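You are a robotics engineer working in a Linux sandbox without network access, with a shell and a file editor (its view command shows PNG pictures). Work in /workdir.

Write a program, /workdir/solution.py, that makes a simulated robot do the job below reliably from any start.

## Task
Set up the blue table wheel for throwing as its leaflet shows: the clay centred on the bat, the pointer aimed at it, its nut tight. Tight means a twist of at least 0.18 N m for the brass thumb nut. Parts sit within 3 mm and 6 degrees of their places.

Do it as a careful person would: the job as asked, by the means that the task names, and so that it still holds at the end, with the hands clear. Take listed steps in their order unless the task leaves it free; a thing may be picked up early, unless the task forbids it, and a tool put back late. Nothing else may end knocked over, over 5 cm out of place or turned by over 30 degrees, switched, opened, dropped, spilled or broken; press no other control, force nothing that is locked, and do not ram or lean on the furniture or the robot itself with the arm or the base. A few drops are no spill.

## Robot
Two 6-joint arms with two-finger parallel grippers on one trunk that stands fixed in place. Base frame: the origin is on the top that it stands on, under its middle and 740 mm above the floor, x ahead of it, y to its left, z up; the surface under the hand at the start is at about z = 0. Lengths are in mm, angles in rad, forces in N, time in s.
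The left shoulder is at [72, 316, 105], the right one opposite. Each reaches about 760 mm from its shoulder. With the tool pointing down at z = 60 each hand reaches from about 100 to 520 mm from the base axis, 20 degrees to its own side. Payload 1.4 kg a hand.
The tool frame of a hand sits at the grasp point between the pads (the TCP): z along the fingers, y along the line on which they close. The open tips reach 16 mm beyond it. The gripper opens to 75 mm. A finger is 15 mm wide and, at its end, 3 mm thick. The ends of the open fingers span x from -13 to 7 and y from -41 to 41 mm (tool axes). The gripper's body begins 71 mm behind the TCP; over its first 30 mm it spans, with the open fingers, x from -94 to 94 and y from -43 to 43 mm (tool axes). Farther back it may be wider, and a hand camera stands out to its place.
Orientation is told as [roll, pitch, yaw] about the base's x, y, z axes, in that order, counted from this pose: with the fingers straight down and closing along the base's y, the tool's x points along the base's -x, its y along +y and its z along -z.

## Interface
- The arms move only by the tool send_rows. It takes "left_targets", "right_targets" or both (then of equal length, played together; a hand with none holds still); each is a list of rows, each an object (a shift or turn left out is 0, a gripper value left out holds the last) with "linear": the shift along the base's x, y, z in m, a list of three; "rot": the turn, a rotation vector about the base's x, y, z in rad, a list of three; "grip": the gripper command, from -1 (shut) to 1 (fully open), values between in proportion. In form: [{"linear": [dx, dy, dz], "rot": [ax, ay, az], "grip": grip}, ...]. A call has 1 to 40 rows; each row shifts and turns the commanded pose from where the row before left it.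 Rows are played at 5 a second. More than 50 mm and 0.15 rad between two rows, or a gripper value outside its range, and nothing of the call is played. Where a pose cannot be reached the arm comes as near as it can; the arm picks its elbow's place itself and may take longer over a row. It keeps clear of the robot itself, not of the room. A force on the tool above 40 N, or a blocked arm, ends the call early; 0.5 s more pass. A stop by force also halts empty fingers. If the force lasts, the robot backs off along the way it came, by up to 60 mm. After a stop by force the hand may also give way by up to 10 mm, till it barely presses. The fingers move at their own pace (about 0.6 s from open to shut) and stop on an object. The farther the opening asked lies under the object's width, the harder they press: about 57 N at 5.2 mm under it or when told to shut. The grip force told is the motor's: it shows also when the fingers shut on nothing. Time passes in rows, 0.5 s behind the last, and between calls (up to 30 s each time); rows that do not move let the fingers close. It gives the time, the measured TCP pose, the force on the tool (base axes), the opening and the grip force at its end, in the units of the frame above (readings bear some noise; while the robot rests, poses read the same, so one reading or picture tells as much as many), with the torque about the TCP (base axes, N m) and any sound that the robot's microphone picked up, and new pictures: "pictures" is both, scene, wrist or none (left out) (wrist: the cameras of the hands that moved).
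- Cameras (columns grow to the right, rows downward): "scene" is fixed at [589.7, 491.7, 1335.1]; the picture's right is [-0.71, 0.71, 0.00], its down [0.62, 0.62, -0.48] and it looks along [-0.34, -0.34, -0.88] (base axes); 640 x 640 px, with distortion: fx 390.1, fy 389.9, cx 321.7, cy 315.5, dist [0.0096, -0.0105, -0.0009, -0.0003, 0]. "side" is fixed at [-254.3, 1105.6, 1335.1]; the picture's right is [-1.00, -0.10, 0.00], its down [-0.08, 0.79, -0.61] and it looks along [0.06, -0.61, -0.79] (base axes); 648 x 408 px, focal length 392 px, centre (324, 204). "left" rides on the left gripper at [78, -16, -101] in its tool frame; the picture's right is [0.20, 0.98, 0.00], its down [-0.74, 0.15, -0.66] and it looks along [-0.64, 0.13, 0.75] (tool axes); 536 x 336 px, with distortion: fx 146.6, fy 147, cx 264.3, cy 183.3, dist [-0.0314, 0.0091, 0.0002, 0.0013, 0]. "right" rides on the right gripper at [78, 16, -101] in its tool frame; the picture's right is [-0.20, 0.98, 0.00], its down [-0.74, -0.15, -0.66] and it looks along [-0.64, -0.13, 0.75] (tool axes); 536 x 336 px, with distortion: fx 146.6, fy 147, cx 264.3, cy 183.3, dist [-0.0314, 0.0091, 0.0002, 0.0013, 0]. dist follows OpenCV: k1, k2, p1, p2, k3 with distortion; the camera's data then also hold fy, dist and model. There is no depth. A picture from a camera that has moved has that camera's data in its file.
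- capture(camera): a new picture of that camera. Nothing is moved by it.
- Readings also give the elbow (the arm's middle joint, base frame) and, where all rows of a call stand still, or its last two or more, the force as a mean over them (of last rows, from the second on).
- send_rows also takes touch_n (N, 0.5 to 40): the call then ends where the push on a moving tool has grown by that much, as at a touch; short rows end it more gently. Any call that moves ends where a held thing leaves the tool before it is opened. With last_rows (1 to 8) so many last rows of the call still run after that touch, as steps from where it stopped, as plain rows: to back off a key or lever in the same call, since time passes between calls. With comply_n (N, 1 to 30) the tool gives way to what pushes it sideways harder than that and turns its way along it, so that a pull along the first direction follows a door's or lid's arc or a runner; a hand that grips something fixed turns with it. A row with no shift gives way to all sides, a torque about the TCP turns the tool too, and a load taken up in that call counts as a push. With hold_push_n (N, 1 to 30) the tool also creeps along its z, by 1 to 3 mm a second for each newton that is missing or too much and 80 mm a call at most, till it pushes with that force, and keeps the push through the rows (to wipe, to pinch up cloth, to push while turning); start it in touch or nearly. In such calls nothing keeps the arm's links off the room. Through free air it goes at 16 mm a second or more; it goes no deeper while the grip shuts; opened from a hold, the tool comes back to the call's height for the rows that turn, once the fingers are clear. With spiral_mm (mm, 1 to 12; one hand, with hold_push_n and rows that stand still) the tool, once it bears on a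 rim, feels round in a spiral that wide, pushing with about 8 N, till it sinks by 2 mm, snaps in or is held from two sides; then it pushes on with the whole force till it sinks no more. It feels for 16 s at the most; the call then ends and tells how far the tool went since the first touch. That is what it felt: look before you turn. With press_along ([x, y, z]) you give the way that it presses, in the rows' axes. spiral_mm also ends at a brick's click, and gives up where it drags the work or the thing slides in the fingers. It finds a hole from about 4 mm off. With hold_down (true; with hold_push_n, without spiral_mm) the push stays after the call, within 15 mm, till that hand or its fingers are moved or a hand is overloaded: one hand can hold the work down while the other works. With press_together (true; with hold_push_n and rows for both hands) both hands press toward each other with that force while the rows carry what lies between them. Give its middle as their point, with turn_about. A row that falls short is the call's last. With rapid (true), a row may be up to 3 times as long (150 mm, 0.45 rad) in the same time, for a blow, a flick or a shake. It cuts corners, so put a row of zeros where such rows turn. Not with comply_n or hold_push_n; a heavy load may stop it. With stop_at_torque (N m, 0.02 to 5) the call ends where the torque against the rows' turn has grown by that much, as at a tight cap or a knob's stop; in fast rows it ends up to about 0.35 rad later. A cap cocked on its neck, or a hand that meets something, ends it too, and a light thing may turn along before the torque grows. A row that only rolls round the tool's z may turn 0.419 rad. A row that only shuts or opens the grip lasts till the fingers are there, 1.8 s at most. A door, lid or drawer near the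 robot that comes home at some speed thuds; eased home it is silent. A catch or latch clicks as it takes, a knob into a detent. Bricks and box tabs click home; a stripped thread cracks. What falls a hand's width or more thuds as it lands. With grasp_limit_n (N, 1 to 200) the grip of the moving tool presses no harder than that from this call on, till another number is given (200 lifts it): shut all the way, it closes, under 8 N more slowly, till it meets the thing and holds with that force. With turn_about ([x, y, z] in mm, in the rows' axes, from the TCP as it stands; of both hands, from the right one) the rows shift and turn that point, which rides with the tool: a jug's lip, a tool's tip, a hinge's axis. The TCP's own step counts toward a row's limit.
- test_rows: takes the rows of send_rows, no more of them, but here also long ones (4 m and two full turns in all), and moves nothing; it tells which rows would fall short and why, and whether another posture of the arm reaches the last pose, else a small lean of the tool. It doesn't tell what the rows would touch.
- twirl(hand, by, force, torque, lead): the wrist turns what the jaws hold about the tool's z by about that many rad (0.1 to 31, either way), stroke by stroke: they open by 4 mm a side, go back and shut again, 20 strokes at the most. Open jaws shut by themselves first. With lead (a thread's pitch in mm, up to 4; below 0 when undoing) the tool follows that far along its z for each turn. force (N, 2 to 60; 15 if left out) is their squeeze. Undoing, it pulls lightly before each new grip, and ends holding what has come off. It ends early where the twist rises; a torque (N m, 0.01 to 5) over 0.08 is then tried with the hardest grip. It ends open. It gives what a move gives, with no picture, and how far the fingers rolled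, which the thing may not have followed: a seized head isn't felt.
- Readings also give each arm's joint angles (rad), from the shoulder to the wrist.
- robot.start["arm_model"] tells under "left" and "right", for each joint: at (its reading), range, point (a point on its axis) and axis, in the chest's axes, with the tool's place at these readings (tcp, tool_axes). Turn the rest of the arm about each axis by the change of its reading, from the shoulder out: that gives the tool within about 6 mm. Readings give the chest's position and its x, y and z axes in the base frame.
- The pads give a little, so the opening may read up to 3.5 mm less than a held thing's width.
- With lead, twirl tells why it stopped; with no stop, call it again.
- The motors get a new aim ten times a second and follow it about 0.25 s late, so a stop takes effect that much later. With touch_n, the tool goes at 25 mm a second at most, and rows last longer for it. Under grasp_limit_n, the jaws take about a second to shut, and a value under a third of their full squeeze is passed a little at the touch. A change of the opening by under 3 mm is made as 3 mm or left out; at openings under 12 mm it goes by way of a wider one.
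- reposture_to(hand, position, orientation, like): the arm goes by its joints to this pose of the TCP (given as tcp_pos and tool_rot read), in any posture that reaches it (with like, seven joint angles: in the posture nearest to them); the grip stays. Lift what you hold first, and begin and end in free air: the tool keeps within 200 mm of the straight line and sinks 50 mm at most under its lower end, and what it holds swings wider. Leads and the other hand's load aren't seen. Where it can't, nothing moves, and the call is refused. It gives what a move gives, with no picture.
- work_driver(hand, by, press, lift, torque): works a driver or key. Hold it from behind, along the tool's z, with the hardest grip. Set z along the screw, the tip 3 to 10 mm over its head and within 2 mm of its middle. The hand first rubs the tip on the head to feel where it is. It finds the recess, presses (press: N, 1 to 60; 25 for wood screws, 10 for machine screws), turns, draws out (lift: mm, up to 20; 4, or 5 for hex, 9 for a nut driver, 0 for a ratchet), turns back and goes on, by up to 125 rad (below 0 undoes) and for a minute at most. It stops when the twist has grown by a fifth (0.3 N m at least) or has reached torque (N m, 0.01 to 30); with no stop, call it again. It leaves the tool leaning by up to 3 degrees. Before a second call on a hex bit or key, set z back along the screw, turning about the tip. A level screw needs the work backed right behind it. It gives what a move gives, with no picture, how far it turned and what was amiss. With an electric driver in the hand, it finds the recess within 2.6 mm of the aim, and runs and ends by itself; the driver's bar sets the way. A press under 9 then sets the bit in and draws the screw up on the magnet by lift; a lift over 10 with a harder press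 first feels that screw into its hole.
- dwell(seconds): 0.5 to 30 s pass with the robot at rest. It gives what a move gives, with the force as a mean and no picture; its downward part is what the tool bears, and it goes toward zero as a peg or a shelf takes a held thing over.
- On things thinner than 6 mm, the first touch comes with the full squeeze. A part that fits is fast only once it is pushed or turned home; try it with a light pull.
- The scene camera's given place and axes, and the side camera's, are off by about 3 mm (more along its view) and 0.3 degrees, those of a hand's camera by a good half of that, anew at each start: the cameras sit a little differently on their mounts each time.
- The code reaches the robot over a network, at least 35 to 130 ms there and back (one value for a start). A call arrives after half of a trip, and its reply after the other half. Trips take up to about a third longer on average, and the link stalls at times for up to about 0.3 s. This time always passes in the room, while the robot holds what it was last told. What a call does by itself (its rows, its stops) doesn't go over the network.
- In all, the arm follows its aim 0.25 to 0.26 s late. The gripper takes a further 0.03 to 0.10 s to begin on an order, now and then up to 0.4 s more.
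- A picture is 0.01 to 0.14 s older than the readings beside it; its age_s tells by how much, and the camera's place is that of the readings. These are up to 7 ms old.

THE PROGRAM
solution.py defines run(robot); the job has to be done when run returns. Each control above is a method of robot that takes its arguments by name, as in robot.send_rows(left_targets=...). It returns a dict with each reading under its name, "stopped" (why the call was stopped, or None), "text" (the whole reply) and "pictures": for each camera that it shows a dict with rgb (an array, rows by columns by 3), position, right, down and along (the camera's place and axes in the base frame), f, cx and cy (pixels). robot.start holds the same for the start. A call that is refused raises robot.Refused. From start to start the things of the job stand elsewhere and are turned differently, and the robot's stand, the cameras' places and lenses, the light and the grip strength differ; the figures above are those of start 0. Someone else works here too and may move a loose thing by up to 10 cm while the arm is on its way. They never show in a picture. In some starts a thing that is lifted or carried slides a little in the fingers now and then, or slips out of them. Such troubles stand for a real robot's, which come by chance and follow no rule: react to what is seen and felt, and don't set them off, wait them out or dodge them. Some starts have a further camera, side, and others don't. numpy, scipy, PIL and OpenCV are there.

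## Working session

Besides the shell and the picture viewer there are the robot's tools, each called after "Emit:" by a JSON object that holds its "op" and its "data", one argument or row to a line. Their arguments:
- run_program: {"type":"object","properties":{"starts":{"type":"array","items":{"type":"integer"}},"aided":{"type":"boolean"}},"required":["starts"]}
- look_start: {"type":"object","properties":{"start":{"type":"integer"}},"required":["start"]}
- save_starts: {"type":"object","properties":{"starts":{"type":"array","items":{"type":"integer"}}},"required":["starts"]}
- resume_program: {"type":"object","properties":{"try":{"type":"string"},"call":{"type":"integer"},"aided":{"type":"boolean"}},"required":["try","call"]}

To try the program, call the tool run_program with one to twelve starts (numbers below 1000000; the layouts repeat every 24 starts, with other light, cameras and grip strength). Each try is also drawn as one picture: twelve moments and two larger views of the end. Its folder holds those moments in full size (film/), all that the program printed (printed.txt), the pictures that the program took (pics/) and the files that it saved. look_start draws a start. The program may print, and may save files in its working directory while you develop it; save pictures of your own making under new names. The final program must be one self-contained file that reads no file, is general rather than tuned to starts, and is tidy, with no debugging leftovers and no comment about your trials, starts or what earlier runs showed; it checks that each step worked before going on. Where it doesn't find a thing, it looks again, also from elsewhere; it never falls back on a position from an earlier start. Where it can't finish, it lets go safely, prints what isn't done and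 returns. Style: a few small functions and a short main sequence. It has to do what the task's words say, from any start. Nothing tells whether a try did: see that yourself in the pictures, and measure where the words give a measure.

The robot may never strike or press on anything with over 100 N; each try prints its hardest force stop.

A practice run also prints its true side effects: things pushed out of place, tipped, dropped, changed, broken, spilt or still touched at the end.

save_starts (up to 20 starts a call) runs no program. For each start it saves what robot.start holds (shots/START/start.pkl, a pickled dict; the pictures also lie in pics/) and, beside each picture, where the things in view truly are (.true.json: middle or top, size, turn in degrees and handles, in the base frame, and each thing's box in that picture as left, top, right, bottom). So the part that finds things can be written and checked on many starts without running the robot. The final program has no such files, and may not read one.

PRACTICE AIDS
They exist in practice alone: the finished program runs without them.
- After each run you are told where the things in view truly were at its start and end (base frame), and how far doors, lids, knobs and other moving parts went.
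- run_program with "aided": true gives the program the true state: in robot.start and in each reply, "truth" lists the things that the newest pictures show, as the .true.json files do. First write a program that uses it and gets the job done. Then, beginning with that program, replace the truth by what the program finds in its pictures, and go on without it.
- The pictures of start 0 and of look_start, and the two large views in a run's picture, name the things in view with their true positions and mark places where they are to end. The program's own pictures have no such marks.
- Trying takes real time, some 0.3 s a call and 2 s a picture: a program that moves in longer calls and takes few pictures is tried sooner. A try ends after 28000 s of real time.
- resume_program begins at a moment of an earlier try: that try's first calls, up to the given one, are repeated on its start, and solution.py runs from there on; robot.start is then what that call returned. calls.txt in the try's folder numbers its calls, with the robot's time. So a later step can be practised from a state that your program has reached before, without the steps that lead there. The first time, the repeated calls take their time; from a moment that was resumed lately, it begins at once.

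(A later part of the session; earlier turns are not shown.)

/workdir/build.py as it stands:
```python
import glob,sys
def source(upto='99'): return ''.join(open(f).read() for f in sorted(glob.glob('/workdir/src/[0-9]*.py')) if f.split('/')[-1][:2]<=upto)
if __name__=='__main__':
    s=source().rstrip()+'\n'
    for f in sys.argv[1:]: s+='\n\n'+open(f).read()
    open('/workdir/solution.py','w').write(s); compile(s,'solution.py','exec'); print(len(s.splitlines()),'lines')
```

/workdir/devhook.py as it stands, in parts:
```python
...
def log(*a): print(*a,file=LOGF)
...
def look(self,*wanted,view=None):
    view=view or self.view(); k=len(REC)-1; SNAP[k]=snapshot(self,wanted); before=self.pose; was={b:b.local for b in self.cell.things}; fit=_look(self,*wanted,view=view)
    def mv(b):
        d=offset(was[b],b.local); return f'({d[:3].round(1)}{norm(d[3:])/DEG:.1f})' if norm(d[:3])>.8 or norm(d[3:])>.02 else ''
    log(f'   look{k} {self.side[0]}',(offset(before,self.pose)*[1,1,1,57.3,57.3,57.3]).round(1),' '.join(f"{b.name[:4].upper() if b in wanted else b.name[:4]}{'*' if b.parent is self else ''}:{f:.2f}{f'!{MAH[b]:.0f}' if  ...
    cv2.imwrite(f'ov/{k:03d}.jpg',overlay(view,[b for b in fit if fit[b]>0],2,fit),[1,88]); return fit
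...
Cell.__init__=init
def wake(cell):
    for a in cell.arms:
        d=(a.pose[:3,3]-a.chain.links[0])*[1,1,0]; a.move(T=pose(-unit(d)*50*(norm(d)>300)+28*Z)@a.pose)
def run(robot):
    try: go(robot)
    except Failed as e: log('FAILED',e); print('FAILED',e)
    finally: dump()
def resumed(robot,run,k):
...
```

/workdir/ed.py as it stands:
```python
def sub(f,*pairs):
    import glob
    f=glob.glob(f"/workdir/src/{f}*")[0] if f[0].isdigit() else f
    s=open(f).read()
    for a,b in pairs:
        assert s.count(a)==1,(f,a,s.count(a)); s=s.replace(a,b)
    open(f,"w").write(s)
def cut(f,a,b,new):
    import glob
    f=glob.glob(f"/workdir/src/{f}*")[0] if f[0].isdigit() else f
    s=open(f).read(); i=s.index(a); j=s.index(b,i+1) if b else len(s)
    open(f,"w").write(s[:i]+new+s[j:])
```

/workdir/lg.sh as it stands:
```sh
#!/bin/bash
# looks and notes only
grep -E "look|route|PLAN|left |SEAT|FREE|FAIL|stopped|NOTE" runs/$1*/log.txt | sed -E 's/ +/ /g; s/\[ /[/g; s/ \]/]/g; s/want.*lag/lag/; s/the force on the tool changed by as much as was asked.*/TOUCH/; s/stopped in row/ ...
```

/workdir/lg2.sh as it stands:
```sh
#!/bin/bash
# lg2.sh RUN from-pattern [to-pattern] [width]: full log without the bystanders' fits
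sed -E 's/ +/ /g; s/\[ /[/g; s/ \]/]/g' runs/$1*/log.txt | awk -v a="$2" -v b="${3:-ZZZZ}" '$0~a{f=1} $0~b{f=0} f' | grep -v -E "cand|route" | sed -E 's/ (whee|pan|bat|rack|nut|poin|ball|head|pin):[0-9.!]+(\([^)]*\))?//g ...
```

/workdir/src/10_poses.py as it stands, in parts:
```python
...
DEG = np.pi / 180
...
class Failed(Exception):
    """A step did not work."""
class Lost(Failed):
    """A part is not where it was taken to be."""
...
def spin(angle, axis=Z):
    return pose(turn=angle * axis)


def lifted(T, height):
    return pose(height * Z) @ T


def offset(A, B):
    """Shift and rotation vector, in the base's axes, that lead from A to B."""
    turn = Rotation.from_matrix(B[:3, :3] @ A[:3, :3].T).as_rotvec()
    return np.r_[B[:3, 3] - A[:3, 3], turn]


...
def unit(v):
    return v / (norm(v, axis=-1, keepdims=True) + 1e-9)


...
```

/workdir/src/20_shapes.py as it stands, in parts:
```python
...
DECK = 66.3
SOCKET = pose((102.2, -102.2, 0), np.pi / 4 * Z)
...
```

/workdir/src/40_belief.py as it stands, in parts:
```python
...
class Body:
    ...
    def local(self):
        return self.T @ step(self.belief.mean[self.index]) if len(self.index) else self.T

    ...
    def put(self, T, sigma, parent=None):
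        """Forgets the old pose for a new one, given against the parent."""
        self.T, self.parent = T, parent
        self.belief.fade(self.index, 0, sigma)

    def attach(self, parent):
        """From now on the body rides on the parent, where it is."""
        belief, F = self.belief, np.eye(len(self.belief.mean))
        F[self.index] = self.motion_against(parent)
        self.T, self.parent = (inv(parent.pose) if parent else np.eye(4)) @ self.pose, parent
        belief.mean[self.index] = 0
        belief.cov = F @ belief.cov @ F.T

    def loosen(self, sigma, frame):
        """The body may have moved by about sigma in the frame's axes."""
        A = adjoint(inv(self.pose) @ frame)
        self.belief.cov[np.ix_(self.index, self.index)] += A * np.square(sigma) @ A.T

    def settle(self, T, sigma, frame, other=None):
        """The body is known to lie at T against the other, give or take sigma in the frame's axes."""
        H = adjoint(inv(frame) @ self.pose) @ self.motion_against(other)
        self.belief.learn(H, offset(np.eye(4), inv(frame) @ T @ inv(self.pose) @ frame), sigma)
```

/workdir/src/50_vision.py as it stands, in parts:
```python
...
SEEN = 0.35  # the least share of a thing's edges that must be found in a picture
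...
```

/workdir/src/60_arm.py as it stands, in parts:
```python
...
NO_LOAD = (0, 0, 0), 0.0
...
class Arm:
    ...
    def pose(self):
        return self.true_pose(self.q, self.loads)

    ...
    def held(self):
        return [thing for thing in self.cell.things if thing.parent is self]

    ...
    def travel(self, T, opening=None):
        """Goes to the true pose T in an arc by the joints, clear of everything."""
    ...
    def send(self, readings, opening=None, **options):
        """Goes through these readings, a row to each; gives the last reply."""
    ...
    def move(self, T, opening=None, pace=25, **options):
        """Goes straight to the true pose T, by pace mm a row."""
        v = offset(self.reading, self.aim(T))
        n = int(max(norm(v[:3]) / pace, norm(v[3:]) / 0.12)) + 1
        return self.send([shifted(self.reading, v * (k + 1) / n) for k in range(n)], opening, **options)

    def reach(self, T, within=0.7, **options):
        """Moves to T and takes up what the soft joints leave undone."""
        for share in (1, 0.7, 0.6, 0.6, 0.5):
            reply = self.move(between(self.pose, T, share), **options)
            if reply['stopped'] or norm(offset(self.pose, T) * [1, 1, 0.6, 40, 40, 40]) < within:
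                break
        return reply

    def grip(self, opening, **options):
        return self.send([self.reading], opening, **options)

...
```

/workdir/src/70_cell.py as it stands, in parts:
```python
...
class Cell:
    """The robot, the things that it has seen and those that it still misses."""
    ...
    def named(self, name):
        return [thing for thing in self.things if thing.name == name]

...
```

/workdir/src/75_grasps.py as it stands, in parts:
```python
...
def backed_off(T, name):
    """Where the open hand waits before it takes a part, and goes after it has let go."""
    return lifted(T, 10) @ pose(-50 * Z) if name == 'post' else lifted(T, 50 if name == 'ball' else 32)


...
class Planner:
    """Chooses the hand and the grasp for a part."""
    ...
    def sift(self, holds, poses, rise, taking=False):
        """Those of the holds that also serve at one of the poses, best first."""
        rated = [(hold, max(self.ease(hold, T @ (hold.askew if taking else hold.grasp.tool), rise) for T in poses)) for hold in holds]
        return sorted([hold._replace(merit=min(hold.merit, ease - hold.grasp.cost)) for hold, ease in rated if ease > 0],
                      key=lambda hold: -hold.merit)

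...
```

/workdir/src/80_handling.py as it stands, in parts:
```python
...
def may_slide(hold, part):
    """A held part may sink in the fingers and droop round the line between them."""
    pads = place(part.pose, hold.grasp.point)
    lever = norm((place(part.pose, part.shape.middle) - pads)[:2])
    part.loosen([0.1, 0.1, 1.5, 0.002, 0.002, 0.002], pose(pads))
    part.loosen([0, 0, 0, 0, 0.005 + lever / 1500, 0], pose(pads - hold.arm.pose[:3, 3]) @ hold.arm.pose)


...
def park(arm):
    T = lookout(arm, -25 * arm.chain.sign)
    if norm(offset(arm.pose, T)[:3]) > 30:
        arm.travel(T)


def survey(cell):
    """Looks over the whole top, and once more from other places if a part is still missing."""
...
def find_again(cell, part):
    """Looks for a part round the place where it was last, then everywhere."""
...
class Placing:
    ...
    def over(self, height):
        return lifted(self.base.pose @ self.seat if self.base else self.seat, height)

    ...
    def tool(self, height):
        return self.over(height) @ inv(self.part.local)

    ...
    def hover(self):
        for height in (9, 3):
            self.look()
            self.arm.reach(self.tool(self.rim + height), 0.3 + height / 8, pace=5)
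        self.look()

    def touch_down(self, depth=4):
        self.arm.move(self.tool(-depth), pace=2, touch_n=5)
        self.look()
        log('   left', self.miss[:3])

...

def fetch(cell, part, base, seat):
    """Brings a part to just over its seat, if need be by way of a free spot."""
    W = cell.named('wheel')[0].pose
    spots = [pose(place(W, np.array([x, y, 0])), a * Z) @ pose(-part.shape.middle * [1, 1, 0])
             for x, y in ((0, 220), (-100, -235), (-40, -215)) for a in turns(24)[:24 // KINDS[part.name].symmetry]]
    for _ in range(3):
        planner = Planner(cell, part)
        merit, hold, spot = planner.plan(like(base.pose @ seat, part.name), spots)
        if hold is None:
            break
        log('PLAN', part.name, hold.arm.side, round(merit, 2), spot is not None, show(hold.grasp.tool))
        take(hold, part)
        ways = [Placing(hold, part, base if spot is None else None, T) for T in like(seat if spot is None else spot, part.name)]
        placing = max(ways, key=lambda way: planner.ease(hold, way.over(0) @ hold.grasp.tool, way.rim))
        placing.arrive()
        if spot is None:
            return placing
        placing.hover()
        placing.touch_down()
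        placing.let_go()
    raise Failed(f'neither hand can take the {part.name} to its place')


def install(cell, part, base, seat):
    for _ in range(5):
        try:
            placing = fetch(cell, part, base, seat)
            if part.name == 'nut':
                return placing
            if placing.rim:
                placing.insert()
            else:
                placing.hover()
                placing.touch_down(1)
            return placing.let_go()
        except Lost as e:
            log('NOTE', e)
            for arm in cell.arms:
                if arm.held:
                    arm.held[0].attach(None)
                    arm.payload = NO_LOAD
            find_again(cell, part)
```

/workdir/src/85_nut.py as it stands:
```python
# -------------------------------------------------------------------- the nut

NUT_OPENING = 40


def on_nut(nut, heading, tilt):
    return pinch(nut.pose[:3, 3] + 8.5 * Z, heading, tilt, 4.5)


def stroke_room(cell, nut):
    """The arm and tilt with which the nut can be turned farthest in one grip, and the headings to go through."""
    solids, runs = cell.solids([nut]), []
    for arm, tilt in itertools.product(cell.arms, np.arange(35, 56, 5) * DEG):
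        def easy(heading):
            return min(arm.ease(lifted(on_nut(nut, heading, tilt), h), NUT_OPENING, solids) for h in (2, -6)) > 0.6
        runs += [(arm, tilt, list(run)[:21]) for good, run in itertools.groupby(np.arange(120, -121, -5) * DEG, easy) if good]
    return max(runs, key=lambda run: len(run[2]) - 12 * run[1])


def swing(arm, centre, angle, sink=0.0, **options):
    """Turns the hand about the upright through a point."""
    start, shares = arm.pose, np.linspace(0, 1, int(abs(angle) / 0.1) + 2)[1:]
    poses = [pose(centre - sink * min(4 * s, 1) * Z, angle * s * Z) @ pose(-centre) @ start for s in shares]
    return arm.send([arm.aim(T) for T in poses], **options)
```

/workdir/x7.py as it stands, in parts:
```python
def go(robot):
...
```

```bash
cd /workdir && python - <<'E'
from ed import *
cut('80',"    def touch_down(self","def fetch(",'''    def touch_down(self, depth=4, force=5):
        self.arm.move(self.tool(-depth), pace=2, touch_n=force)
        self.look()
        log('   left', self.miss[:3])

    def feel(self):
        self.arm.send([self.arm.reading] * 3, hold_push_n=8, spiral_mm=3, press_along=[0, 0, -1])
        self.look()
        log('   left after spiral', self.miss[:3])

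    def is_within(self, height):
        return self.miss[2] < height and norm(self.miss[:2]) < 5

    def insert(self):
        """Lowers the part, and feels for its hole where it bears on the rim."""
        home = min(2.5, self.rim / 3)
        for _ in range(6):
            self.hover()
            self.touch_down()
            if self.miss[2] > self.rim - 1.5:
                self.part.settle(self.over(self.rim), [99, 99, 0.7, 9, 9, 9], self.over(0), self.base)
                if norm(self.miss[:2]) < 2.5:
                    self.feel()
            for force in (7, 9, 11):
                if self.is_within(self.rim - 1.5) and not self.is_within(home):
                    self.arm.move(self.tool(self.miss[2] + 1))
                    self.touch_down(force=force)
            if self.is_within(home):
                return
            self.arm.move(lifted(self.arm.pose, self.rim + 9 - self.miss[2]), pace=4)
            may_slide(self.hold, self.part)
        raise Failed(f'the {self.part.name} does not go into its place')

    def stand(self):
        self.hover()
        self.touch_down(0.5, 3)

    def let_go(self):
        arm, part = self.arm, self.part
        log('   SEAT', self.miss * [1, 1, 1, 57, 57, 57])
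        part.attach(self.base)
        arm.payload = NO_LOAD
        arm.grip(self.hold.opening)
        arm.move(backed_off(arm.pose, part.name), pace=10)
        part.put(self.seat, [1.5, 1.5, 1, 0.02, 0.02, 0.03], self.base)
        fit = self.look()
        log('   FREE', self.miss * [1, 1, 1, 57, 57, 57])
        if fit < SEEN:
            raise Lost(f'the {part.name} is not where it was put')


''')
sub('80',("        placing.hover()\n        placing.touch_down()\n        placing.let_go()\n","        placing.stand()\n        placing.let_go()\n"))
cut('80',"def install(",None,'''def install(cell, part, base, seat):
    """Puts a part on its seat and sees that it sits there."""
    for _ in range(6):
        try:
            placing = fetch(cell, part, base, seat)
            if placing.rim:
                placing.insert()
            else:
                placing.stand()
            placing.let_go()
            if norm(placing.miss[:3]) < (3.5 if placing.rim else 1.8):
                return
            log('NOTE off its seat')
        except Lost as e:
            log('NOTE', e)
            for arm in cell.arms:
                if arm.held:
                    arm.held[0].attach(None)
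                    arm.payload = NO_LOAD
            find_again(cell, part)
    raise Failed(f'the {part.name} does not stay in its place')


''')
open('src/85_nut.py','a').write('''

def wring(arm, centre, angle):
    """Turns on in small steps; tells whether the twist came up to a tight one."""
    start = arm.pose
    while offset(start, arm.pose)[5] > angle + 4 * DEG:
        swing(arm, centre, -5 * DEG)
        arm.send([arm.reading] * 2)
        log('   twist', arm.twist)
        if arm.twist > TIGHT:
            return True
    return False


def tighten(cell, nut, post):
    """Screws the nut down stroke by stroke, then wrings it tight."""
    arm, tilt, headings = stroke_room(cell, nut)
    angle, snug = headings[-1] - headings[0], False
    park(arm.other)
    arm.travel(lifted(on_nut(nut, headings[0], tilt), 25), NUT_OPENING)
    arm.look(nut, post)
    arm.reach(lifted(on_nut(nut, headings[0], tilt), 15))
    for _ in range(int(12 * 2 * np.pi / -angle)):
        nut.loosen([0.1, 0.1, 0.4, 0.003, 0.003, 0], nut.pose)
        post.loosen([0.1, 0.1, 0.1, 0.005, 0.005, 0.02], post.pose)
        arm.look(nut, post)
        log('   NUT', nut.local[2, 3].round(1), snug)
        arm.reach(on_nut(nut, headings[0], tilt), 1.0)
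        arm.grip(0, grasp_limit_n=200)
        if arm.opening < 18:
            raise Failed('the fingers missed the nut')
        start, centre = arm.pose, nut.pose[:3, 3]
        tight = snug and wring(arm, centre, angle)
        if not snug:
            snug = bool(swing(arm, centre, angle, 1.5, stop_at_torque=0.2)['stopped'])
        elif not tight:
            snug = False
        arm.grip(NUT_OPENING)
        if tight:
            arm.move(lifted(arm.pose, 25))
            if nut.local[2, 3] > NUT_SEAT + 2:
                raise Failed('the nut jams above the pointer')
            return
        swing(arm, centre, -offset(start, arm.pose)[5])
    raise Failed('the nut does not come tight')


def aim_pointer(cell, pointer, post, seat):
    """The nut takes the post round within its play; a pinch on the pointer turns it back."""
    wheel, planner = post.parent, Planner(cell, pointer)
    holds = [hold._replace(opening=38) for hold in planner.holds() if hold.grasp.point[0] > 50]
    for hold in planner.sift(holds, [wheel.pose @ seat], 0)[:1]:
        arm = hold.arm
        park(arm.other)
        arm.travel(lifted(wheel.pose @ seat @ hold.grasp.tool, 25), hold.opening)
        for _ in range(4):
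            post.loosen([0.2, 0.2, 0, 0.005, 0.005, 0.05], post.pose)
            pointer.loosen([0.2, 0.2, 0.5, 0.02, 0.05, 0.03], pointer.pose)
            fit = arm.look(pointer, post, wheel)[pointer]
            miss = offset(wheel.pose @ seat @ pose(45 * X), pointer.pose @ pose(45 * X))
            log('   AIM', miss * [1, 1, 1, 57, 57, 57])
            if fit > SEEN and norm(miss[:2]) < 1.5 and abs(miss[5]) < 2 * DEG:
                return
            arm.reach(wheel.pose @ seat @ hold.grasp.tool, pace=6, touch_n=10)
            arm.grip(0, grasp_limit_n=15)
            arm.look(wheel)
            arm.reach(wheel.pose @ seat @ hold.grasp.tool)
            arm.grip(hold.opening)
            arm.move(lifted(arm.pose, 25))
    raise Failed('the pointer does not aim at the clay')


''')
sub('85',("NUT_OPENING = 40\n","NUT_OPENING = 40\nNUT_SEAT = 125.1  # over the post's foot; its thread takes 6 mm higher\nTIGHT = 0.33      # N m as read, which leaves 0.18 N m beyond the joints' friction\n"))
open('src/90_main.py','w').write('''# --------------------------------------------------------------------- the job

def leaflet(cell):
    """The steps in their order, each with its name."""
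    (wheel,), (head,), (bat,), (ball,), (post,), (pointer,), (nut,) = map(
        cell.named, ('wheel', 'head', 'bat', 'ball', 'post', 'pointer', 'nut'))
    pans, pins = sorted(cell.named('pan'), key=lambda pan: pan.pose[1, 3]), cell.named('pin')
    aimed = lifted(SOCKET, DECK + 110.3) @ spin(np.pi / 2)
    return {
        'first pan half': lambda: install(cell, pans[0], wheel, lifted(spin(np.pi / 2), DECK)),
        'second pan half': lambda: install(cell, pans[1], wheel, lifted(spin(-np.pi / 2), DECK)),
        'head': lambda: install(cell, head, wheel, pose(94.3 * Z)),
        'first pin': lambda: install(cell, pins[0], head, pose((0, 58.1, 20))),
        'second pin': lambda: install(cell, pins[1], head, pose((0, -58.1, 20))),
        'bat': lambda: install(cell, bat, head, pose(20 * Z)),
        'clay': lambda: install(cell, ball, bat, pose(9 * Z)),
        'post': lambda: install(cell, post, wheel, lifted(SOCKET, DECK)),
        'pointer': lambda: install(cell, pointer, post, inv(post.T) @ aimed),
        'nut': lambda: install(cell, nut, post, pose((NUT_SEAT + 6) * Z)),
        'tightening the nut': lambda: tighten(cell, nut, post),
        'aiming the pointer': lambda: aim_pointer(cell, pointer, post, aimed),
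    }


def wake(cell):
    """Lifts the hands off the things that they start over."""
    for arm in cell.arms:
        out = (arm.pose[:3, 3] - arm.chain.links[0]) * [1, 1, 0]
        arm.move(pose(28 * Z - 50 * unit(out) * (norm(out) > 300)) @ arm.pose)


def run(robot):
    cell, steps = Cell(robot), {'all of it': None}
    try:
        wake(cell)
        survey(cell)
        steps = leaflet(cell)
        for name in list(steps):
            log('STEP', name)
            steps[name]()
            del steps[name]
        for arm in cell.arms:
            park(arm)
    except (Failed, robot.Refused) as trouble:
        log('FAILED', trouble)
        print(f'Stopped: {trouble}. Not done: {", ".join(steps)}.')
''')
sub('devhook.py',("def wake(cell):\n    for a in cell.arms:\n        d=(a.pose[:3,3]-a.chain.links[0])*[1,1,0]; a.move(T=pose(-unit(d)*50*(norm(d)>300)+28*Z)@a.pose)\n",""),
("def run(robot):\n    try: go(robot)\n","go=run\ndef run(robot):\n    try: go(robot)\n"))
E
python build.py devhook.py; cat t2.py
```

```text
1469 lines
import build,sys; exec(build.source('75')); exec(open('devlib.py').read())
def desc(T):
    z=T[:3,2]; y=T[:3,1]; h=np.degrees(np.arctan2(-y[0],y[1])); return f'h{h:.0f}t{np.degrees(np.arctan2(z@[np.cos(h*DEG),np.sin(h*DEG),0],-z[2])):.0f}'
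for n in map(int,sys.argv[1:]) if sys.argv[1:] else range(24):
    class R: start=pickle.load(open(f'shots/{n}/start.pkl','rb'))
    cell=Cell(R)
    for k,T in layout_truth(n): cell.add(k,T,[2,2,.2,.002,.002,.03])
    W=cell.named('wheel')[0].pose; cell.fixtures+=[(W,s) for s in KEEP_OUT]+[(cell.named('bat')[0].pose,Solid(block(42,55,-28,0)))]
    H=lifted(W,94.3); P=W@lifted(SOCKET,70); pans=sorted(cell.named('pan'),key=lambda b:b.pose[1,3]); pins=cell.named('pin')
    jobs=[(pans[0],W@lifted(spin(np.pi/2),DECK)),(pans[1],W@lifted(spin(-np.pi/2),DECK)),(cell.named('head')[0],H)]+[(p,H@pose((0,58*s,20))) for p,s in zip(pins,(1,-1))]+[(cell.named('bat')[0],lifted(H,20)),(cell.named('ball')[0],lifted(H,29))]
    jobs+=[(b,P) for b in cell.named('post')]+[(b,lifted(P,110.3)@spin(np.pi/2)) for b in cell.named('pointer')]+[(b,lifted(P,125)) for b in cell.named('nut')]
    out=f'{n} wy{W[1,3]:.0f}'; t=time.time(); free=[place(b.pose,b.shape.middle)*[1,1,0] for b in pans[:1]+cell.named('head')+cell.named('ball')]+[place(W,np.array([x,y,0.])) for x,y in ((0,300),(-80,260))]
    for part,seat in jobs:
        seats=like(seat,part.name); out+=f' | {part.name[:4]}'
        for leg in range(3):
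            spots=[pose(p,a*Z)@pose(-part.shape.middle*[1,1,0]) for p in free for a in turns(24)[:24//KINDS[part.name].symmetry]]
            J=Planner(cell,part); m,hold,spot=J.plan(seats,spots)
            if not hold: out+=' NONE'; break
            out+=f' {hold.arm.side[0]}{m:.2f} {desc(part.pose@hold.grasp.tool)} x{hold.grasp.point[0]:.0f} ln{norm(offset(hold.askew,hold.grasp.tool)[3:]):.1f}'
            if spot is None: break
            out+=f' via{spot[:2,3].round()}'; part.put(spot,[1]*6)
        part.put(seat,[1]*6)
    print(out,f'{time.time()-t:.1f}s',flush=True)
```

Emit:
{"op": "run_program", "data": {
  "starts": [50,51,52]
}}

```text
start 50: the program crashed; ended at 170 s after 99 calls; force stops 0; side effects: none; picture: runs/024_start50/film.png
truly, at the start (base frame, mm): splash pan half middle [326.0, 354.0, 20.0], turned -1.0 degrees; splash pan half middle [376.0, 508.0, 20.0], turned 0.0 degrees; aluminium head middle [251.0, -102.0, 10.0], turned -82.0 degrees; small red bat middle [496.0, -98.0, 33.0], turned -89.0 degrees; stiff clay ball middle [274.0, -276.0, 22.0], turned -61.0 degrees; bat pin middle [363.0, -255.0, 29.0], turned -83.0 degrees; bat pin middle [408.0, -249.0, 29.0], turned -83.0 degrees; gauge post middle [458.0, -243.0, 72.0], turned -83.0 degrees; gauge pointer middle [493.0, 351.0, 8.0], turned -90.0 degrees; brass thumb nut middle [552.0, -217.0, 7.0], turned -70.0 degrees; pin rack middle [413.0, -249.0, 15.0], turned -83.0 degrees; blue bar die middle [416.0, -370.0, 5.0], turned -90.0 degrees; red strap die middle [338.0, -370.0, 5.0], turned -90.0 degrees; white piston middle [495.0, -370.0, 19.0], turned -90.0 degrees; banded barrel middle [360.0, -460.0, 37.0], turned -90.0 degrees; table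 wheel middle [380.0, 130.0, 56.0], turned -90.0 degrees
truly, at the end (base frame, mm): splash pan half middle [318.0, 130.0, 86.0], turned 90.0 degrees; splash pan half middle [440.0, 130.0, 86.0], turned -90.0 degrees; aluminium head middle [380.0, 130.0, 104.0], turned -90.0 degrees; small red bat middle [496.0, -98.0, 33.0], turned -89.0 degrees; stiff clay ball middle [274.0, -276.0, 22.0], turned -61.0 degrees; bat pin middle [363.0, -255.0, 29.0], turned -83.0 degrees; bat pin middle [408.0, -249.0, 29.0], turned -83.0 degrees; gauge post middle [458.0, -243.0, 72.0], turned -83.0 degrees; gauge pointer middle [493.0, 351.0, 8.0], turned -90.0 degrees; brass thumb nut middle [552.0, -217.0, 7.0], turned -70.0 degrees; pin rack middle [413.0, -249.0, 15.0], turned -83.0 degrees; yellow coil die middle [260.0, -370.0, 5.0], turned -90.0 degrees; red strap die middle [338.0, -370.0, 5.0], turned -90.0 degrees; blue bar die middle [416.0, -370.0, 5.0], turned -90.0 degrees; banded barrel middle [360.0, -460.0, 37.0], turned -90.0 degrees; die ring middle [265.0, -460.0, 7.0], turned -90.0 degrees
Traceback (most recent call last):
  File "solution.py", line 1262, in install
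    placing = fetch(cell, part, base, seat)
  File "solution.py", line 1247, in fetch
    take(hold, part)
    ~~~~^^^^^^^^^^^^
  File "solution.py", line 1136, in take
    raise Lost(f'the {part.name} is not where it was')
<run_path>.Lost: the pin is not where it was

During handling of the above exception, another exception occurred:

Traceback (most recent call last):
  File "solution.py", line 1463, in run
    try: go(robot)
         ~~^^^^^^^
  File "solution.py", line 1420, in run
    steps[name]()
    ~~~~~~~~~~~^^
  File "solution.py", line 1393, in <lambda>
    'first pin': lambda: install(cell, pins[0], head, pose((0, 58.1, 20))),
                         ~~~~~~~^^^^^^^^^^^^^^^^^^^^^^^^^^^^^^^^^^^^^^^^^^
  File "solution.py", line 1277, in install
    find_again(cell, part)
    ~~~~~~~~~~^^^^^^^^^^^^
  File "solution.py", line 1123, in find_again
    cell.seek(views, point[:2] + [[-230], [230]])
    ~~~~~~~~~^^^^^^^^^^^^^^^^^^^^^^^^^^^^^^^^^^^^
  File "solution.py", line 904, in seek
    for T, score in guesses(views, part.name, corners):
                    ~~~~~~~^^^^^^^^^^^^^^^^^^^^^^^^^^^
  File "solution.py", line 861, in guesses
    looks, maps = LOOKS[name], []
                  ~~~~~^^^^^^
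KeyError: 'pin'

start 51: the program crashed; ended at 183 s after 101 calls; force stops 0; side effects: none; picture: runs/024_start51/film.png
truly, at the start (base frame, mm): splash pan half middle [333.0, 362.0, 20.0], turned 0.0 degrees; splash pan half middle [380.0, 499.0, 20.0], turned 0.0 degrees; aluminium head middle [285.0, -93.0, 10.0], turned -84.0 degrees; small red bat middle [498.0, -102.0, 33.0], turned -90.0 degrees; stiff clay ball middle [193.0, -249.0, 22.0], turned -77.0 degrees; bat pin middle [351.0, -238.0, 29.0], turned -82.0 degrees; bat pin middle [396.0, -232.0, 29.0], turned -82.0 degrees; gauge post middle [445.0, -225.0, 72.0], turned -82.0 degrees; gauge pointer middle [545.0, 324.0, 8.0], turned -90.0 degrees; brass thumb nut middle [587.0, -234.0, 7.0], turned -84.0 degrees; pin rack middle [401.0, -231.0, 15.0], turned -82.0 degrees; blue bar die middle [416.0, -370.0, 5.0], turned -90.0 degrees; red strap die middle [338.0, -370.0, 5.0], turned -90.0 degrees; white piston middle [495.0, -370.0, 19.0], turned -90.0 degrees; table wheel middle [380.0, 130.0, 56.0], turned -90.0 degrees; banded barrel middle [360.0, -460.0, 37.0], turned -90.0 degrees
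truly, at the end (base frame, mm): splash pan half middle [319.0, 129.0, 86.0], turned 90.0 degrees; splash pan half middle [441.0, 131.0, 86.0], turned -90.0 degrees; aluminium head middle [380.0, 130.0, 104.0], turned -90.0 degrees; small red bat middle [498.0, -102.0, 33.0], turned -90.0 degrees; stiff clay ball middle [193.0, -249.0, 22.0], turned -77.0 degrees; bat pin middle [351.0, -238.0, 29.0], turned -82.0 degrees; bat pin middle [396.0, -232.0, 29.0], turned -82.0 degrees; gauge post middle [445.0, -225.0, 72.0], turned -82.0 degrees; gauge pointer middle [545.0, 324.0, 8.0], turned -90.0 degrees; brass thumb nut middle [587.0, -234.0, 7.0], turned -84.0 degrees; pin rack middle [401.0, -231.0, 15.0], turned -82.0 degrees; yellow coil die middle [260.0, -370.0, 5.0], turned -90.0 degrees; red strap die middle [338.0, -370.0, 5.0], turned -90.0 degrees; blue bar die middle [416.0, -370.0, 5.0], turned -90.0 degrees; banded barrel middle [360.0, -460.0, 37.0], turned -90.0 degrees; die ring middle [265.0, -460.0, 7.0], turned -90.0 degrees
Traceback (most recent call last):
  File "solution.py", line 1262, in install
    placing = fetch(cell, part, base, seat)
  File "solution.py", line 1247, in fetch
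    take(hold, part)
    ~~~~^^^^^^^^^^^^
  File "solution.py", line 1136, in take
    raise Lost(f'the {part.name} is not where it was')
<run_path>.Lost: the pin is not where it was

During handling of the above exception, another exception occurred:

Traceback (most recent call last):
  File "solution.py", line 1463, in run
    try: go(robot)
         ~~^^^^^^^
  File "solution.py", line 1420, in run
    steps[name]()
    ~~~~~~~~~~~^^
  File "solution.py", line 1393, in <lambda>
    'first pin': lambda: install(cell, pins[0], head, pose((0, 58.1, 20))),
                         ~~~~~~~^^^^^^^^^^^^^^^^^^^^^^^^^^^^^^^^^^^^^^^^^^
  File "solution.py", line 1277, in install
    find_again(cell, part)
    ~~~~~~~~~~^^^^^^^^^^^^
  File "solution.py", line 1123, in find_again
    cell.seek(views, point[:2] + [[-230], [230]])
    ~~~~~~~~~^^^^^^^^^^^^^^^^^^^^^^^^^^^^^^^^^^^^
  File "solution.py", line 904, in seek
    for T, score in guesses(views, part.name, corners):
                    ~~~~~~~^^^^^^^^^^^^^^^^^^^^^^^^^^^
  File "solution.py", line 861, in guesses
    looks, maps = LOOKS[name], []
                  ~~~~~^^^^^^
KeyError: 'pin'

start 52: the program ran to its end; ended at 465 s after 316 calls; force stops 0; side effects: tw post is still touched; picture: runs/024_start52/film.png
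truly, at the start (base frame, mm): splash pan half middle [327.0, 449.0, 20.0], turned 1.0 degrees; splash pan half middle [378.0, 606.0, 20.0], turned 0.0 degrees; aluminium head middle [236.0, -6.0, 10.0], turned -87.0 degrees; small red bat middle [489.0, -3.0, 33.0], turned -90.0 degrees; stiff clay ball middle [165.0, -147.0, 22.0], turned -82.0 degrees; bat pin middle [339.0, -138.0, 29.0], turned -100.0 degrees; bat pin middle [384.0, -146.0, 29.0], turned -100.0 degrees; gauge post middle [433.0, -154.0, 72.0], turned -100.0 degrees; gauge pointer middle [544.0, 421.0, 8.0], turned -76.0 degrees; brass thumb nut middle [645.0, -67.0, 7.0], turned -91.0 degrees; table wheel middle [380.0, 230.0, 56.0], turned -90.0 degrees; banded barrel middle [360.0, -360.0, 37.0], turned -90.0 degrees; blue bar die middle [416.0, -270.0, 5.0], turned -90.0 degrees; red strap die middle [338.0, -270.0, 5.0], turned -90.0 degrees; clay slug middle [475.0, -355.0, 24.0], turned -90.0 degrees; white piston middle [495.0, -270.0, 19.0], turned -90.0 degrees
truly, at the end (base frame, mm): splash pan half middle [319.0, 229.0, 86.0], turned 90.0 degrees; splash pan half middle [441.0, 229.0, 86.0], turned -90.0 degrees; aluminium head middle [380.0, 230.0, 104.0], turned -88.0 degrees; small red bat middle [380.0, 229.0, 119.0], turned -88.0 degrees; stiff clay ball middle [381.0, 230.0, 145.0], turned -84.0 degrees; bat pin middle [378.0, 288.0, 113.0], turned -89.0 degrees; bat pin middle [382.0, 172.0, 113.0], turned -88.0 degrees; gauge post middle [488.0, 137.0, 163.0], turned -44.0 degrees; gauge pointer middle [544.0, 421.0, 8.0], turned -76.0 degrees; brass thumb nut middle [645.0, -67.0, 7.0], turned -91.0 degrees; table wheel middle [380.0, 230.0, 56.0], turned -90.0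 degrees; bat rest middle [489.0, -3.0, 14.0], turned -90.0 degrees; leaflet middle [687.0, 230.0, 133.0], turned -90.0 degrees; pin rack middle [389.0, -148.0, 15.0], turned -99.0 degrees; white piston middle [495.0, -270.0, 19.0], turned -90.0 degrees; blue bar die middle [416.0, -270.0, 5.0], turned -90.0 degrees
Stopped: the post does not go into its place. Not done: post, pointer, nut, tightening the nut, aiming the pointer.
```

```bash
cd /workdir; for s in 50 51; do ./lg.sh 024_start$s 220 | tail -12; done; ./lg2.sh 024_start52 "STEP post" ZZZ 200 | head -120
```

```text
 look91 l [0.1 0.1 0.5 -0.1 0. 0.] HEAD*:0.83 WHEE:0.86 pan:0.87 pan:0.84 bat:0.97
 left [-0.03 -0.04 0.82]
 SEAT [-0.03 -0.04 0.82 -0.27 -0.1 0.11]
 look94 l [-0.6 0.2 -0.2 0.1 0.1 -0.1] HEAD:0.91 WHEE:0.86 pan:0.88 pan:0.87 bat:0.87
 FREE [-0.25 -0.11 0.67 0.14 0.08 0.01]
PLAN pin right 0.67 False [-7.2 0. 17.7 0. 130. 0.]
 route 1.0 0.0
 route 1.0 0.0
 look97 r [2.4 -2.1 4. -0.2 -0.1 -0.3] PIN:0.34 whee:0.78 head:0.77 pan:0.72 bat:0.74 rack:0.48 pin:0.47 post:0.84([0.1 -0.1 0.]2.0) ball:0.42([0.1 -0.1 -0.]2.3) nut:0.20
NOTE the pin is not where it was
 route 1.0 0.0
 look99 r [0. 0.4 0. 0.1 0.1 -0.1] whee:0.69 head:0.71 pan:0.59 pan:0.58 bat:0.58 rack:0.68 pin:0.56 post:0.42 ball:0.57 nut:0.41
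 left [0.34 0.89 0.69]
 SEAT [0.34 0.89 0.69 0.1 0.04 0.33]
 look94 l [-0.7 0.4 -0.2 0.1 0.1 -0.] HEAD:0.80 WHEE:0.73!5 pan:0.69 bat:0.64 pan:0.81
 FREE [-0.05 0.51 0.56 0.06 0.31 0.1]
PLAN pin left 0.75 False [-1.4 5.2 18.8 88.3 115. -32.1]
 route 0.86 0.07
 look96 l [0.3 2. 1.1 0. 0. -0.1] PIN:0.50 bat:0.58([0.6 1.1 0.1]0.1) rack:0.52([0.7 0.9 0.]0.1) pin:0.61 post:0.42 ball:0.53([1. -0.3 -0.1]1.3) nut:0.47([0.6 1.3 -0.1]0.5)
 look98 l [-0. 0.6 0.1 -0.1 0.1 -0.] PIN:0.45 bat:0.56 rack:0.55 pin:0.62 post:0.46 ball:0.54([0.4 0.3 -0.]1.1) nut:0.51([0.2 0.8 -0.]1.0)
NOTE the pin is not where it was
 route 1.0 0.0
 route 1.0 0.0
 look101 r [-1.2 1.2 0.1 0.1 -0.1 0.] whee:0.73 head:0.82 pan:0.73 bat:0.71 rack:0.56 pin:0.59 post:0.67 ball:0.88 pan:0.84
STEP post
PLAN post right 0.8 False [-5. 0. 70.7 0. 130. 0.]
230 t350.6 l n11 at [317.6 421.4 262.8] want [-46.8 196.5 63.2] lag [-0.6 1.2 -1.3] F [-0.3 0.5 0.3] M [-0.06, -0.02, -0.02] w 75.1 0.1 
231 t356.1 r n23 at [374.9 -150.9 118.1] want [57.3 290.7 -137.4] lag [-0.2 0. 0.8] F [0.8 0.1 -0.4] M [-0.02, 0.01, 0.0] w 49.9 0.1 
 look232 r [3. 2.9 1.8 0.4 -0.1 -0.1] POST:0.89
233 t357.9 r n1 at [374.7 -151. 115.] want [-3.1 -2.6 -2.8] lag [-0.1 -0.2 -2.3] F [-0.6 -0.9 -1.3] M [0.02, 0.0, 0.02] w 49.9 0.0 
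 look234 r [-0.3 0.1 -0.4 -0. 0.1 -0.] POST:0.83
235 t359.7 r n1 at [391.9 -154.1 100.2] want [17.7 -2.5 -16.6] lag [0. -1. 2.1] F [-0.6 0.3 -0.1] M [-0.01, 0.04, -0.05] w 49.9 0.0 
236 t360.5 r n1 at [391.4 -153.2 97.9] want [-0. 0.7 -1.4] lag [-0.5 0.3 -1.] F [-0.1 0.1 1.2] M [0.04, 0.01, 0.0] w 49.9 0.0 
 look237 r [-0. 0.8 0.4 0.1 -0.1 0.1] POST:0.89
238 t363.3 r n6 {'touch_n': 10} at [412.7 -156.3 75.6] want [21.6 -4.1 -23.7] lag [0.1 0.4 0.7] F [-2.2 -1.4 -0.1] M [0.03, 0.03, 0.0] w 49.9 0.1 
 look239 r [-0.4 1.2 -0.6 0.1 0.1 0.] POST:0.84
240 t365.4 r n1 {'grasp_limit_n': 200} at [412.5 -154.6 74.6] want [0. 0. 0.] lag [0.3 0.6 -0.4] F [-0.2 -0.5 0.1] M [0.0, -0.03, -0.01] w 11.3 57.3 
241 t367.5 r n7 at [412.2 -155.5 109.6] want [0.3 -0.6 36.4] lag [-0.3 -0.7 -1.1] F [-0.8 0. -1.8] M [0.03, 0.01, -0.02] w 11.0 57.1 
242 t368.3 r n1 at [411.1 -155.2 125.] want [0.1 -0.3 15.1] lag [-1.1 0.3 0.4] F [-0.1 -1.5 -1.2] M [-0.01, 0.01, 0.0] w 11.0 56.8 
 look243 r [-0.1 -1. 0.5 -0.2 -0. -0.2] POST*:0.92([-0.3 -0.5 -0.8]1.9)
244 t372.8 r n15 at [468.3 121. 182.5] want [48.8 279.3 63.6] lag [2.5 -1.8 1.1] F [-0.5 -0.3 -0.4] M [-0.03, 0.01, -0.05] w 11.0 57.4 
 look245 r [1.1 -0.2 2. 0. -0.3 -0.3] POST*:0.79([-0.4 0.3 -1.3]0.5) WHEE:0.78
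246 t375.2 r n3 at [464.1 122.1 169.4] want [-3.2 2.2 -10.5] lag [-1.2 -0.6 -4.2] F [3.3 2.6 0.5] M [-0.01, 0.03, -0.04] w 11.0 57.0 
247 t376.1 r n1 at [465. 124. 172.2] want [0.9 0.4 3.] lag [-0.1 1.4 0.] F [2.4 1.8 0.8] M [-0.01, 0.03, 0.0] w 11.0 57.2 
248 t376.9 r n1 at [465.2 123.3 172.5] want [0.3 -0.7 0.8] lag [-0.1 0. -0.5] F [2. 2. 1.1] M [0.01, 0.03, -0.02] w 11.0 57.3 
 look249 r [-0.1 -0. -0.9 -0.1 0.1 0.] POST*:0.77 WHEE:0.74
250 t378.9 r n1 at [465.4 122.1 167.6] want [0.5 -0.5 -3.8] lag [-0.2 -0.7 0.] F [-1.1 -0.6 -1.3] M [-0.03, -0.02, -0.01] w 11.0 57.1 
251 t379.7 r n1 at [465.4 122.9 167.9] want [0.1 0.5 -0.] lag [-0.1 0.2 0.4] F [2.6 1.7 0.5] M [-0.01, 0.04, 0.04] w 11.0 56.9 
 look252 r [-0.5 0.4 -0.2 -0. 0.1 0.1] POST*:0.83 WHEE:0.75
253 t382.9 r n19 {'touch_n': 5} at [466.8 125.2 166.4] want [0.6 0.4 -37.1] lag [1.1 1.3 36.1] F [1.4 2.4 2.2] M [-0.09, 0.03, -0.03] w 11.0 57.0 @ 6 (right hand): TOUCH
 look254 r [0.1 0.1 0.9 0.1 -0.1 -0.] POST*:0.79 WHEE:0.77
 left [1.98 3.66 32.75]
255 t385.1 r n2 at [466.7 124.2 173.7] want [0. -0.2 7.] lag [-0.3 -1.3 -0.2] F [-2.5 -2.7 -2.6] M [0.01, -0.01, -0.02] w 11.0 57.6 
 look256 r [-0.5 0.2 0.2 -0. 0. 0.1] POST*:0.81 WHEE:0.71
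257 t387.0 r n1 at [465.5 123.3 174.2] want [-0.4 -1.6 -1.] lag [-0.2 0.6 1.] F [-1.7 -1.7 -1.3] M [0.03, -0.01, 0.02] w 11.0 57.8 
 look258 r [0.5 -0.4 -0.1 -0. -0. -0.1] POST*:0.76 WHEE:0.76
259 t389.2 r n2 at [464.7 120.6 162.9] want [-0.3 0. -6.9] lag [-1. -1.9 -4.5] F [2.3 2.6 0.8] M [0.0, 0.01, 0.03] w 11.0 56.6 
260 t390.0 r n1 at [466.1 122.5 169.9] want [0.7 1.3 3.2] lag [0.7 0.3 4.1] F [-2. -1.2 -2.1] M [0.02, -0.02, 0.03] w 11.0 57.0 
261 t390.9 r n1 at [466.1 122.9 168.2] want [-0.2 0.2 -1.6] lag [0.2 0.2 -0.1] F [-0.5 0.6 -0.4] M [-0.03, -0.04, 0.02] w 11.0 56.8 
262 t391.7 r n1 at [467.6 124.4 167.1] want [-0.2 -0. -0.6] lag [1.6 1.4 -0.3] F [1.7 2.2 2.2] M [-0.05, 0.01, -0.03] w 11.0 57.1 
263 t392.5 r n1 at [466.8 123.4 167.6] want [-0.9 -0.7 -0.1] lag [0.1 -0.2 0.5] F [-2. -2.4 -2.1] M [-0.01, 0.01, -0.02] w 11.0 57.5 
 look264 r [-0.3 0.3 0. -0. 0. 0.] POST*:0.81 WHEE:0.74
265 t394.9 r n19 {'touch_n': 5} at [466.2 123.9 167.2] want [-1.2 0.4 -37.5] lag [0.5 0.2 37.1] F [2.5 1.4 1.9] M [-0.01, 0.01, -0.01] w 11.0 57.2 @ 3 (right hand): TOUCH
 look266 r [0.4 -0.3 -0.2 -0. -0. -0.1] POST*:0.76 WHEE:0.72
 left [0.81 1.07 32.91]
267 t404.0 r n3 {'hold_push_n': 8, 'spiral_mm': 3, 'press_along': [0, 0, -1]} at [472.9 132.9 136.3] want [0. 0. 0.] lag [5.1 8.9 -28.7] F [0. -0.1 0.3] M [0.02, -0.05, -0.01] w 11.0 56.4 @ 3 (right h
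 look268 r [-0.5 0.3 1. 0.1 -0.2 0.1] POST*:0.83 WHEE:0.77
 left after spiral [13.02 17.11 3.07]
269 t407.6 r n9 at [469.9 130.5 166.2] want [0.2 -0.9 35.9] lag [-1.7 -1.7 -6.] F [-1.1 -0.7 -1.4] M [0.08, -0.02, -0.02] w 11.0 57.3 
 look270 r [-0.4 -0.3 -0.8 -0.1 0.1 0.] POST*:0.87 WHEE:0.72
271 t409.8 r n2 at [465.5 123.3 177.2] want [-3. -6.6 6.4] lag [-0.4 0.1 3.4] F [-2.3 -2.6 -2.5] M [0.05, -0.04, 0.01] w 11.0 57.3 
272 t410.6 r n1 at [465.6 123.4 174.7] want [0.2 -0.2 -2.5] lag [-0.1 0.4 0.] F [-2.8 -2.7 -2.3] M [0.03, -0.05, 0.01] w 11.0 56.9 
 look273 r [-0.6 0.5 0.4 0.1 0. 0.1] POST*:0.83 WHEE:0.79
274 t412.8 r n2 at [464.8 121.5 166.4] want [0.7 -0.9 -8.2] lag [-0.9 -1.2 -1.1] F [-0.9 0.3 4.4] M [-0.17, 0.16, -0.05] w 11.0 57.4 
275 t413.6 r n1 at [464.7 121.8 166.2] want [0.6 0.9 0.8] lag [-0.7 -0.6 -0.9] F [-1.9 -1. -0.5] M [0.01, 0.01, 0.0] w 11.0 57.2 
276 t414.4 r n1 at [464.2 122.5 166.] want [0.6 0.6 0.7] lag [-1.1 0.1 -0.9] F [-2.2 -2.7 1.4] M [-0.09, 0.11, -0.01] w 11.0 57.0 
277 t415.3 r n1 at [464.9 122.1 166.1] want [0.9 0.1 0.9] lag [-0.2 -0.5 -0.8] F [-2.9 -3.7 -0.6] M [-0.06, 0.08, 0.03] w 11.0 57.3 
278 t416.1 r n1 at [464.9 121.8 166.3] want [0.4 0.3 0.7] lag [-0.4 -0.6 -0.5] F [-0.4 -0.8 4.2] M [-0.19, 0.23, 0.0] w 11.0 57.1 
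 look279 r [-0.3 0.2 -0. 0. 0. -0.] POST*:0.80 WHEE:0.76
280 t418.7 r n18 {'touch_n': 5} at [462.6 121.6 165.6] want [1. 1.7 -35.7] lag [-3. -2.1 35.1] F [-2.6 -1.2 -0.1] M [-0.03, 0.03, -0.01] w 11.0 57.1 @ 4 (right hand): TOUCH
 look281 r [0.6 -0.5 0.2 -0. -0.1 -0.1] POST*:0.81 WHEE:0.73
 left [-3.14 -2.33 31.63]
282 t420.8 r n2 at [464.7 121.5 173.6] want [0. -0.2 7.7] lag [1.3 0.3 0.2] F [-1.9 -2.2 -1.7] M [0.02, -0.02, -0.02] w 11.0 56.9 
 look283 r [-0.3 -0.1 -0.2 -0.1 0.1 0.] POST*:0.79 WHEE:0.71
284 t422.8 r n1 at [465.2 122.8 171.5] want [1.4 1.4 -0.1] lag [-0.6 -0. -1.8] F [1.9 2.6 0.6] M [0.02, -0.01, 0.01] w 11.0 57.1 
 look285 r [0.2 -0.2 -0.3 -0. -0. -0.1] POST*:0.77 WHEE:0.74
286 t424.8 r n1 at [466.2 122.8 167.2] want [0.5 0.4 -3.5] lag [0.3 -0.2 0.1] F [3.2 2.3 2.2] M [-0.03, 0.02, 0.01] w 11.0 57.1 
 look287 r [-0.1 0.1 -0.3 -0. 0. 0.] POST*:0.78 WHEE:0.76
288 t427.7 r n19 {'touch_n': 5} at [468.1 124.9 166.3] want [-0.2 1. -36.6] lag [2.2 0.8 36.3] F [0.4 0. 0.3] M [-0.02, -0.04, 0.01] w 11.0 57.0 @ 5 (right hand): TOUCH
 look289 r [-0.1 0.4 0.8 0.1 -0.1 0.] POST*:0.80 WHEE:0.73
 left [2.72 2.62 32.96]
290 t429.9 r n2 at [466.7 124.6 173.4] want [0. -0.2 6.6] lag [-1.3 -0.2 0.1] F [-2.5 -1.5 -1.1] M [0.04, -0.05, 0.01] w 11.0 57.4 
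 look291 r [0.1 -0.2 0. -0. -0. -0.] POST*:0.74([-0.5 0. -0.8]0.2) WHEE:0.78
292 t431.9 r n1 at [466.1 122.9 171.3] want [-0.8 -1.3 -1.1] lag [0.1 -0. -1.3] F [-1.8 -1.4 -1.8] M [0.02, -0.04, -0.05] w 11.0 57.5 
 look293 r [-0.2 -0.1 -0. -0. 0. -0.] POST*:0.80 WHEE:0.75
294 t433.9 r n1 at [464.5 121.9 166.1] want [0.1 0.3 -4.4] lag [-1.5 -0.9 -0.8] F [-1.2 -0.6 4.3] M [-0.17, 0.09, 0.03] w 11.0 56.8 
295 t434.9 r n1 at [464. 121.7 166.] want [1. 0.7 0.6] lag [-1.5 -1. -0.6] F [-0.6 1.5 5.6] M [-0.14, 0.11, -0.02] w 11.0 57.2 
296 t435.8 r n1 at [464.9 121.5 165.7] want [1.2 0.7 0.5] lag [-0.3 -0.9 -0.9] F [-3.8 -3.8 -1.6] M [-0.06, 0.03, 0.02] w 11.0 56.5 
297 t436.7 r n1 at [464.6 121.5 166.] want [0.6 0.9 0.7] lag [-0.9 -0.9 -0.3] F [-0.8 0.1 5.1] M [-0.17, 0.18, -0.02] w 11.0 57.1 
298 t437.6 r n1 at [464.1 122. 165.5] want [0.7 0.7 0.4] lag [-1.2 -0.2 -0.9] F [-3.4 -2.9 1.6] M [-0.16, 0.11, 0.01] w 11.0 56.9 
 look299 r [0.2 -0.3 0.3 0. -0. -0.] POST*:0.83 WHEE:0.73
300 t439.8 r n19 {'touch_n': 5} at [463. 121.3 165.2] want [1.4 2.2 -36.] lag [-2.9 -2.5 35.1] F [0.3 -0.1 -0.6] M [0.04, -0.07, 0.0] w 11.0 57.4 @ 2 (right hand): TOUCH
 look301 r [0.4 -0.5 -0.1 -0. 0. -0.1] POST*:0.82 WHEE:0.76
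 left [-3.29 -2.97 31.4]
302 t442.0 r n2 at [464. 120.9 174.4] want [0. -0.2 7.8] lag [0.4 0.1 1.6] F [-1.9 -1.8 -0.9] M [0.04, -0.01, 0.02] w 11.0 57.5 
 look303 r [-0. -0. 0. -0. 0. -0.] POST*:0.79 WHEE:0.78
304 t444.0 r n1 at [465.7 122. 171.6] want [2. 2.1 -1.6] lag [-0.4 -1. -1.2] F [-0.4 -1.8 -1.2] M [0.0, 0.0, -0.02] w 11.0 57.2 
 look305 r [-0.2 0.1 -0.3 -0. 0. 0.] POST*:0.81 WHEE:0.76
306 t446.0 r n1 at [468.2 124.6 167.1] want [0.5 1.1 -4.4] lag [1.9 1.4 0.4] F [1.7 2.5 1.3] M [-0.04, 0.04, -0.06] w 11.0 56.8 
307 t446.9 r n1 at [467.9 124.4 167.2] want [-1.4 -1. -0.3] lag [1.1 0.8 0.4] F [2.8 3.1 2.6] M [0.0, 0.01, -0.01] w 11.0 57.6 
308 t447.7 r n1 at [466.6 123.6 166.9] want [-1. -0.7 -0.3] lag [-0.3 -0.1 0.1] F [2.6 2.4 2.3] M [0.0, -0.02, -0.02] w 11.0 56.9 
309 t448.5 r n1 at [465. 122.9 166.5] want [-0.2 -0.3 -0.2] lag [-1.4 -0.3 -0.3] F [-0.8 -1.8 -1.5] M [0.03, 0.02, 0.03] w 11.0 56.4 
310 t449.4 r n1 at [465. 122.9 166.5] want [0.6 0.1 0.1] lag [-0.6 -0.1 -0.1] F [-2.2 -1.4 -1.] M [0.01, -0.02, -0.02] w 11.0 56.5 
 look311 r [0.4 -0.3 0.2 -0. -0.1 -0.1] POST*:0.78 WHEE:0.77
312 t451.9 r n19 {'touch_n': 5} at [465.6 123.4 167.5] want [0.7 1.5 -36.9] lag [-0.5 -0.7 37.7] F [0.9 1.8 0.8] M [-0.01, -0.04, 0.04] w 11.0 57.1 @ 4 (right hand): TOUCH
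 look313 r [-0.2 0. 0.1 0. 0. 0.] POST*:0.80 WHEE:0.75
 left [-0.76 -0.73 33.2]
314 t461.1 r n3 {'hold_push_n': 8, 'spiral_mm': 3, 'press_along': [0, 0, -1]} at [472.1 132.7 136.5] want [0. 0. 0.] lag [5.1 9.5 -28.3] F [-0.1 0.3 -0.1] M [0.0, -0.05, 0.0] w 11.0 57.0 @ 3 (right ha
 look315 r [-0. -0.2 0.5 0. -0.1 0.] POST*:0.86 WHEE:0.85
 left after spiral [13.07 15.76 2.72]
316 t464.9 r n10 at [470.4 130.8 166.3] want [0.2 -0.9 36.3] lag [-1.2 -0.5 -5.7] F [-0.1 -0.4 -0.8] M [0.05, -0.01, 0.01] w 11.0 56.7 
FAILED the post does not go into its place
```

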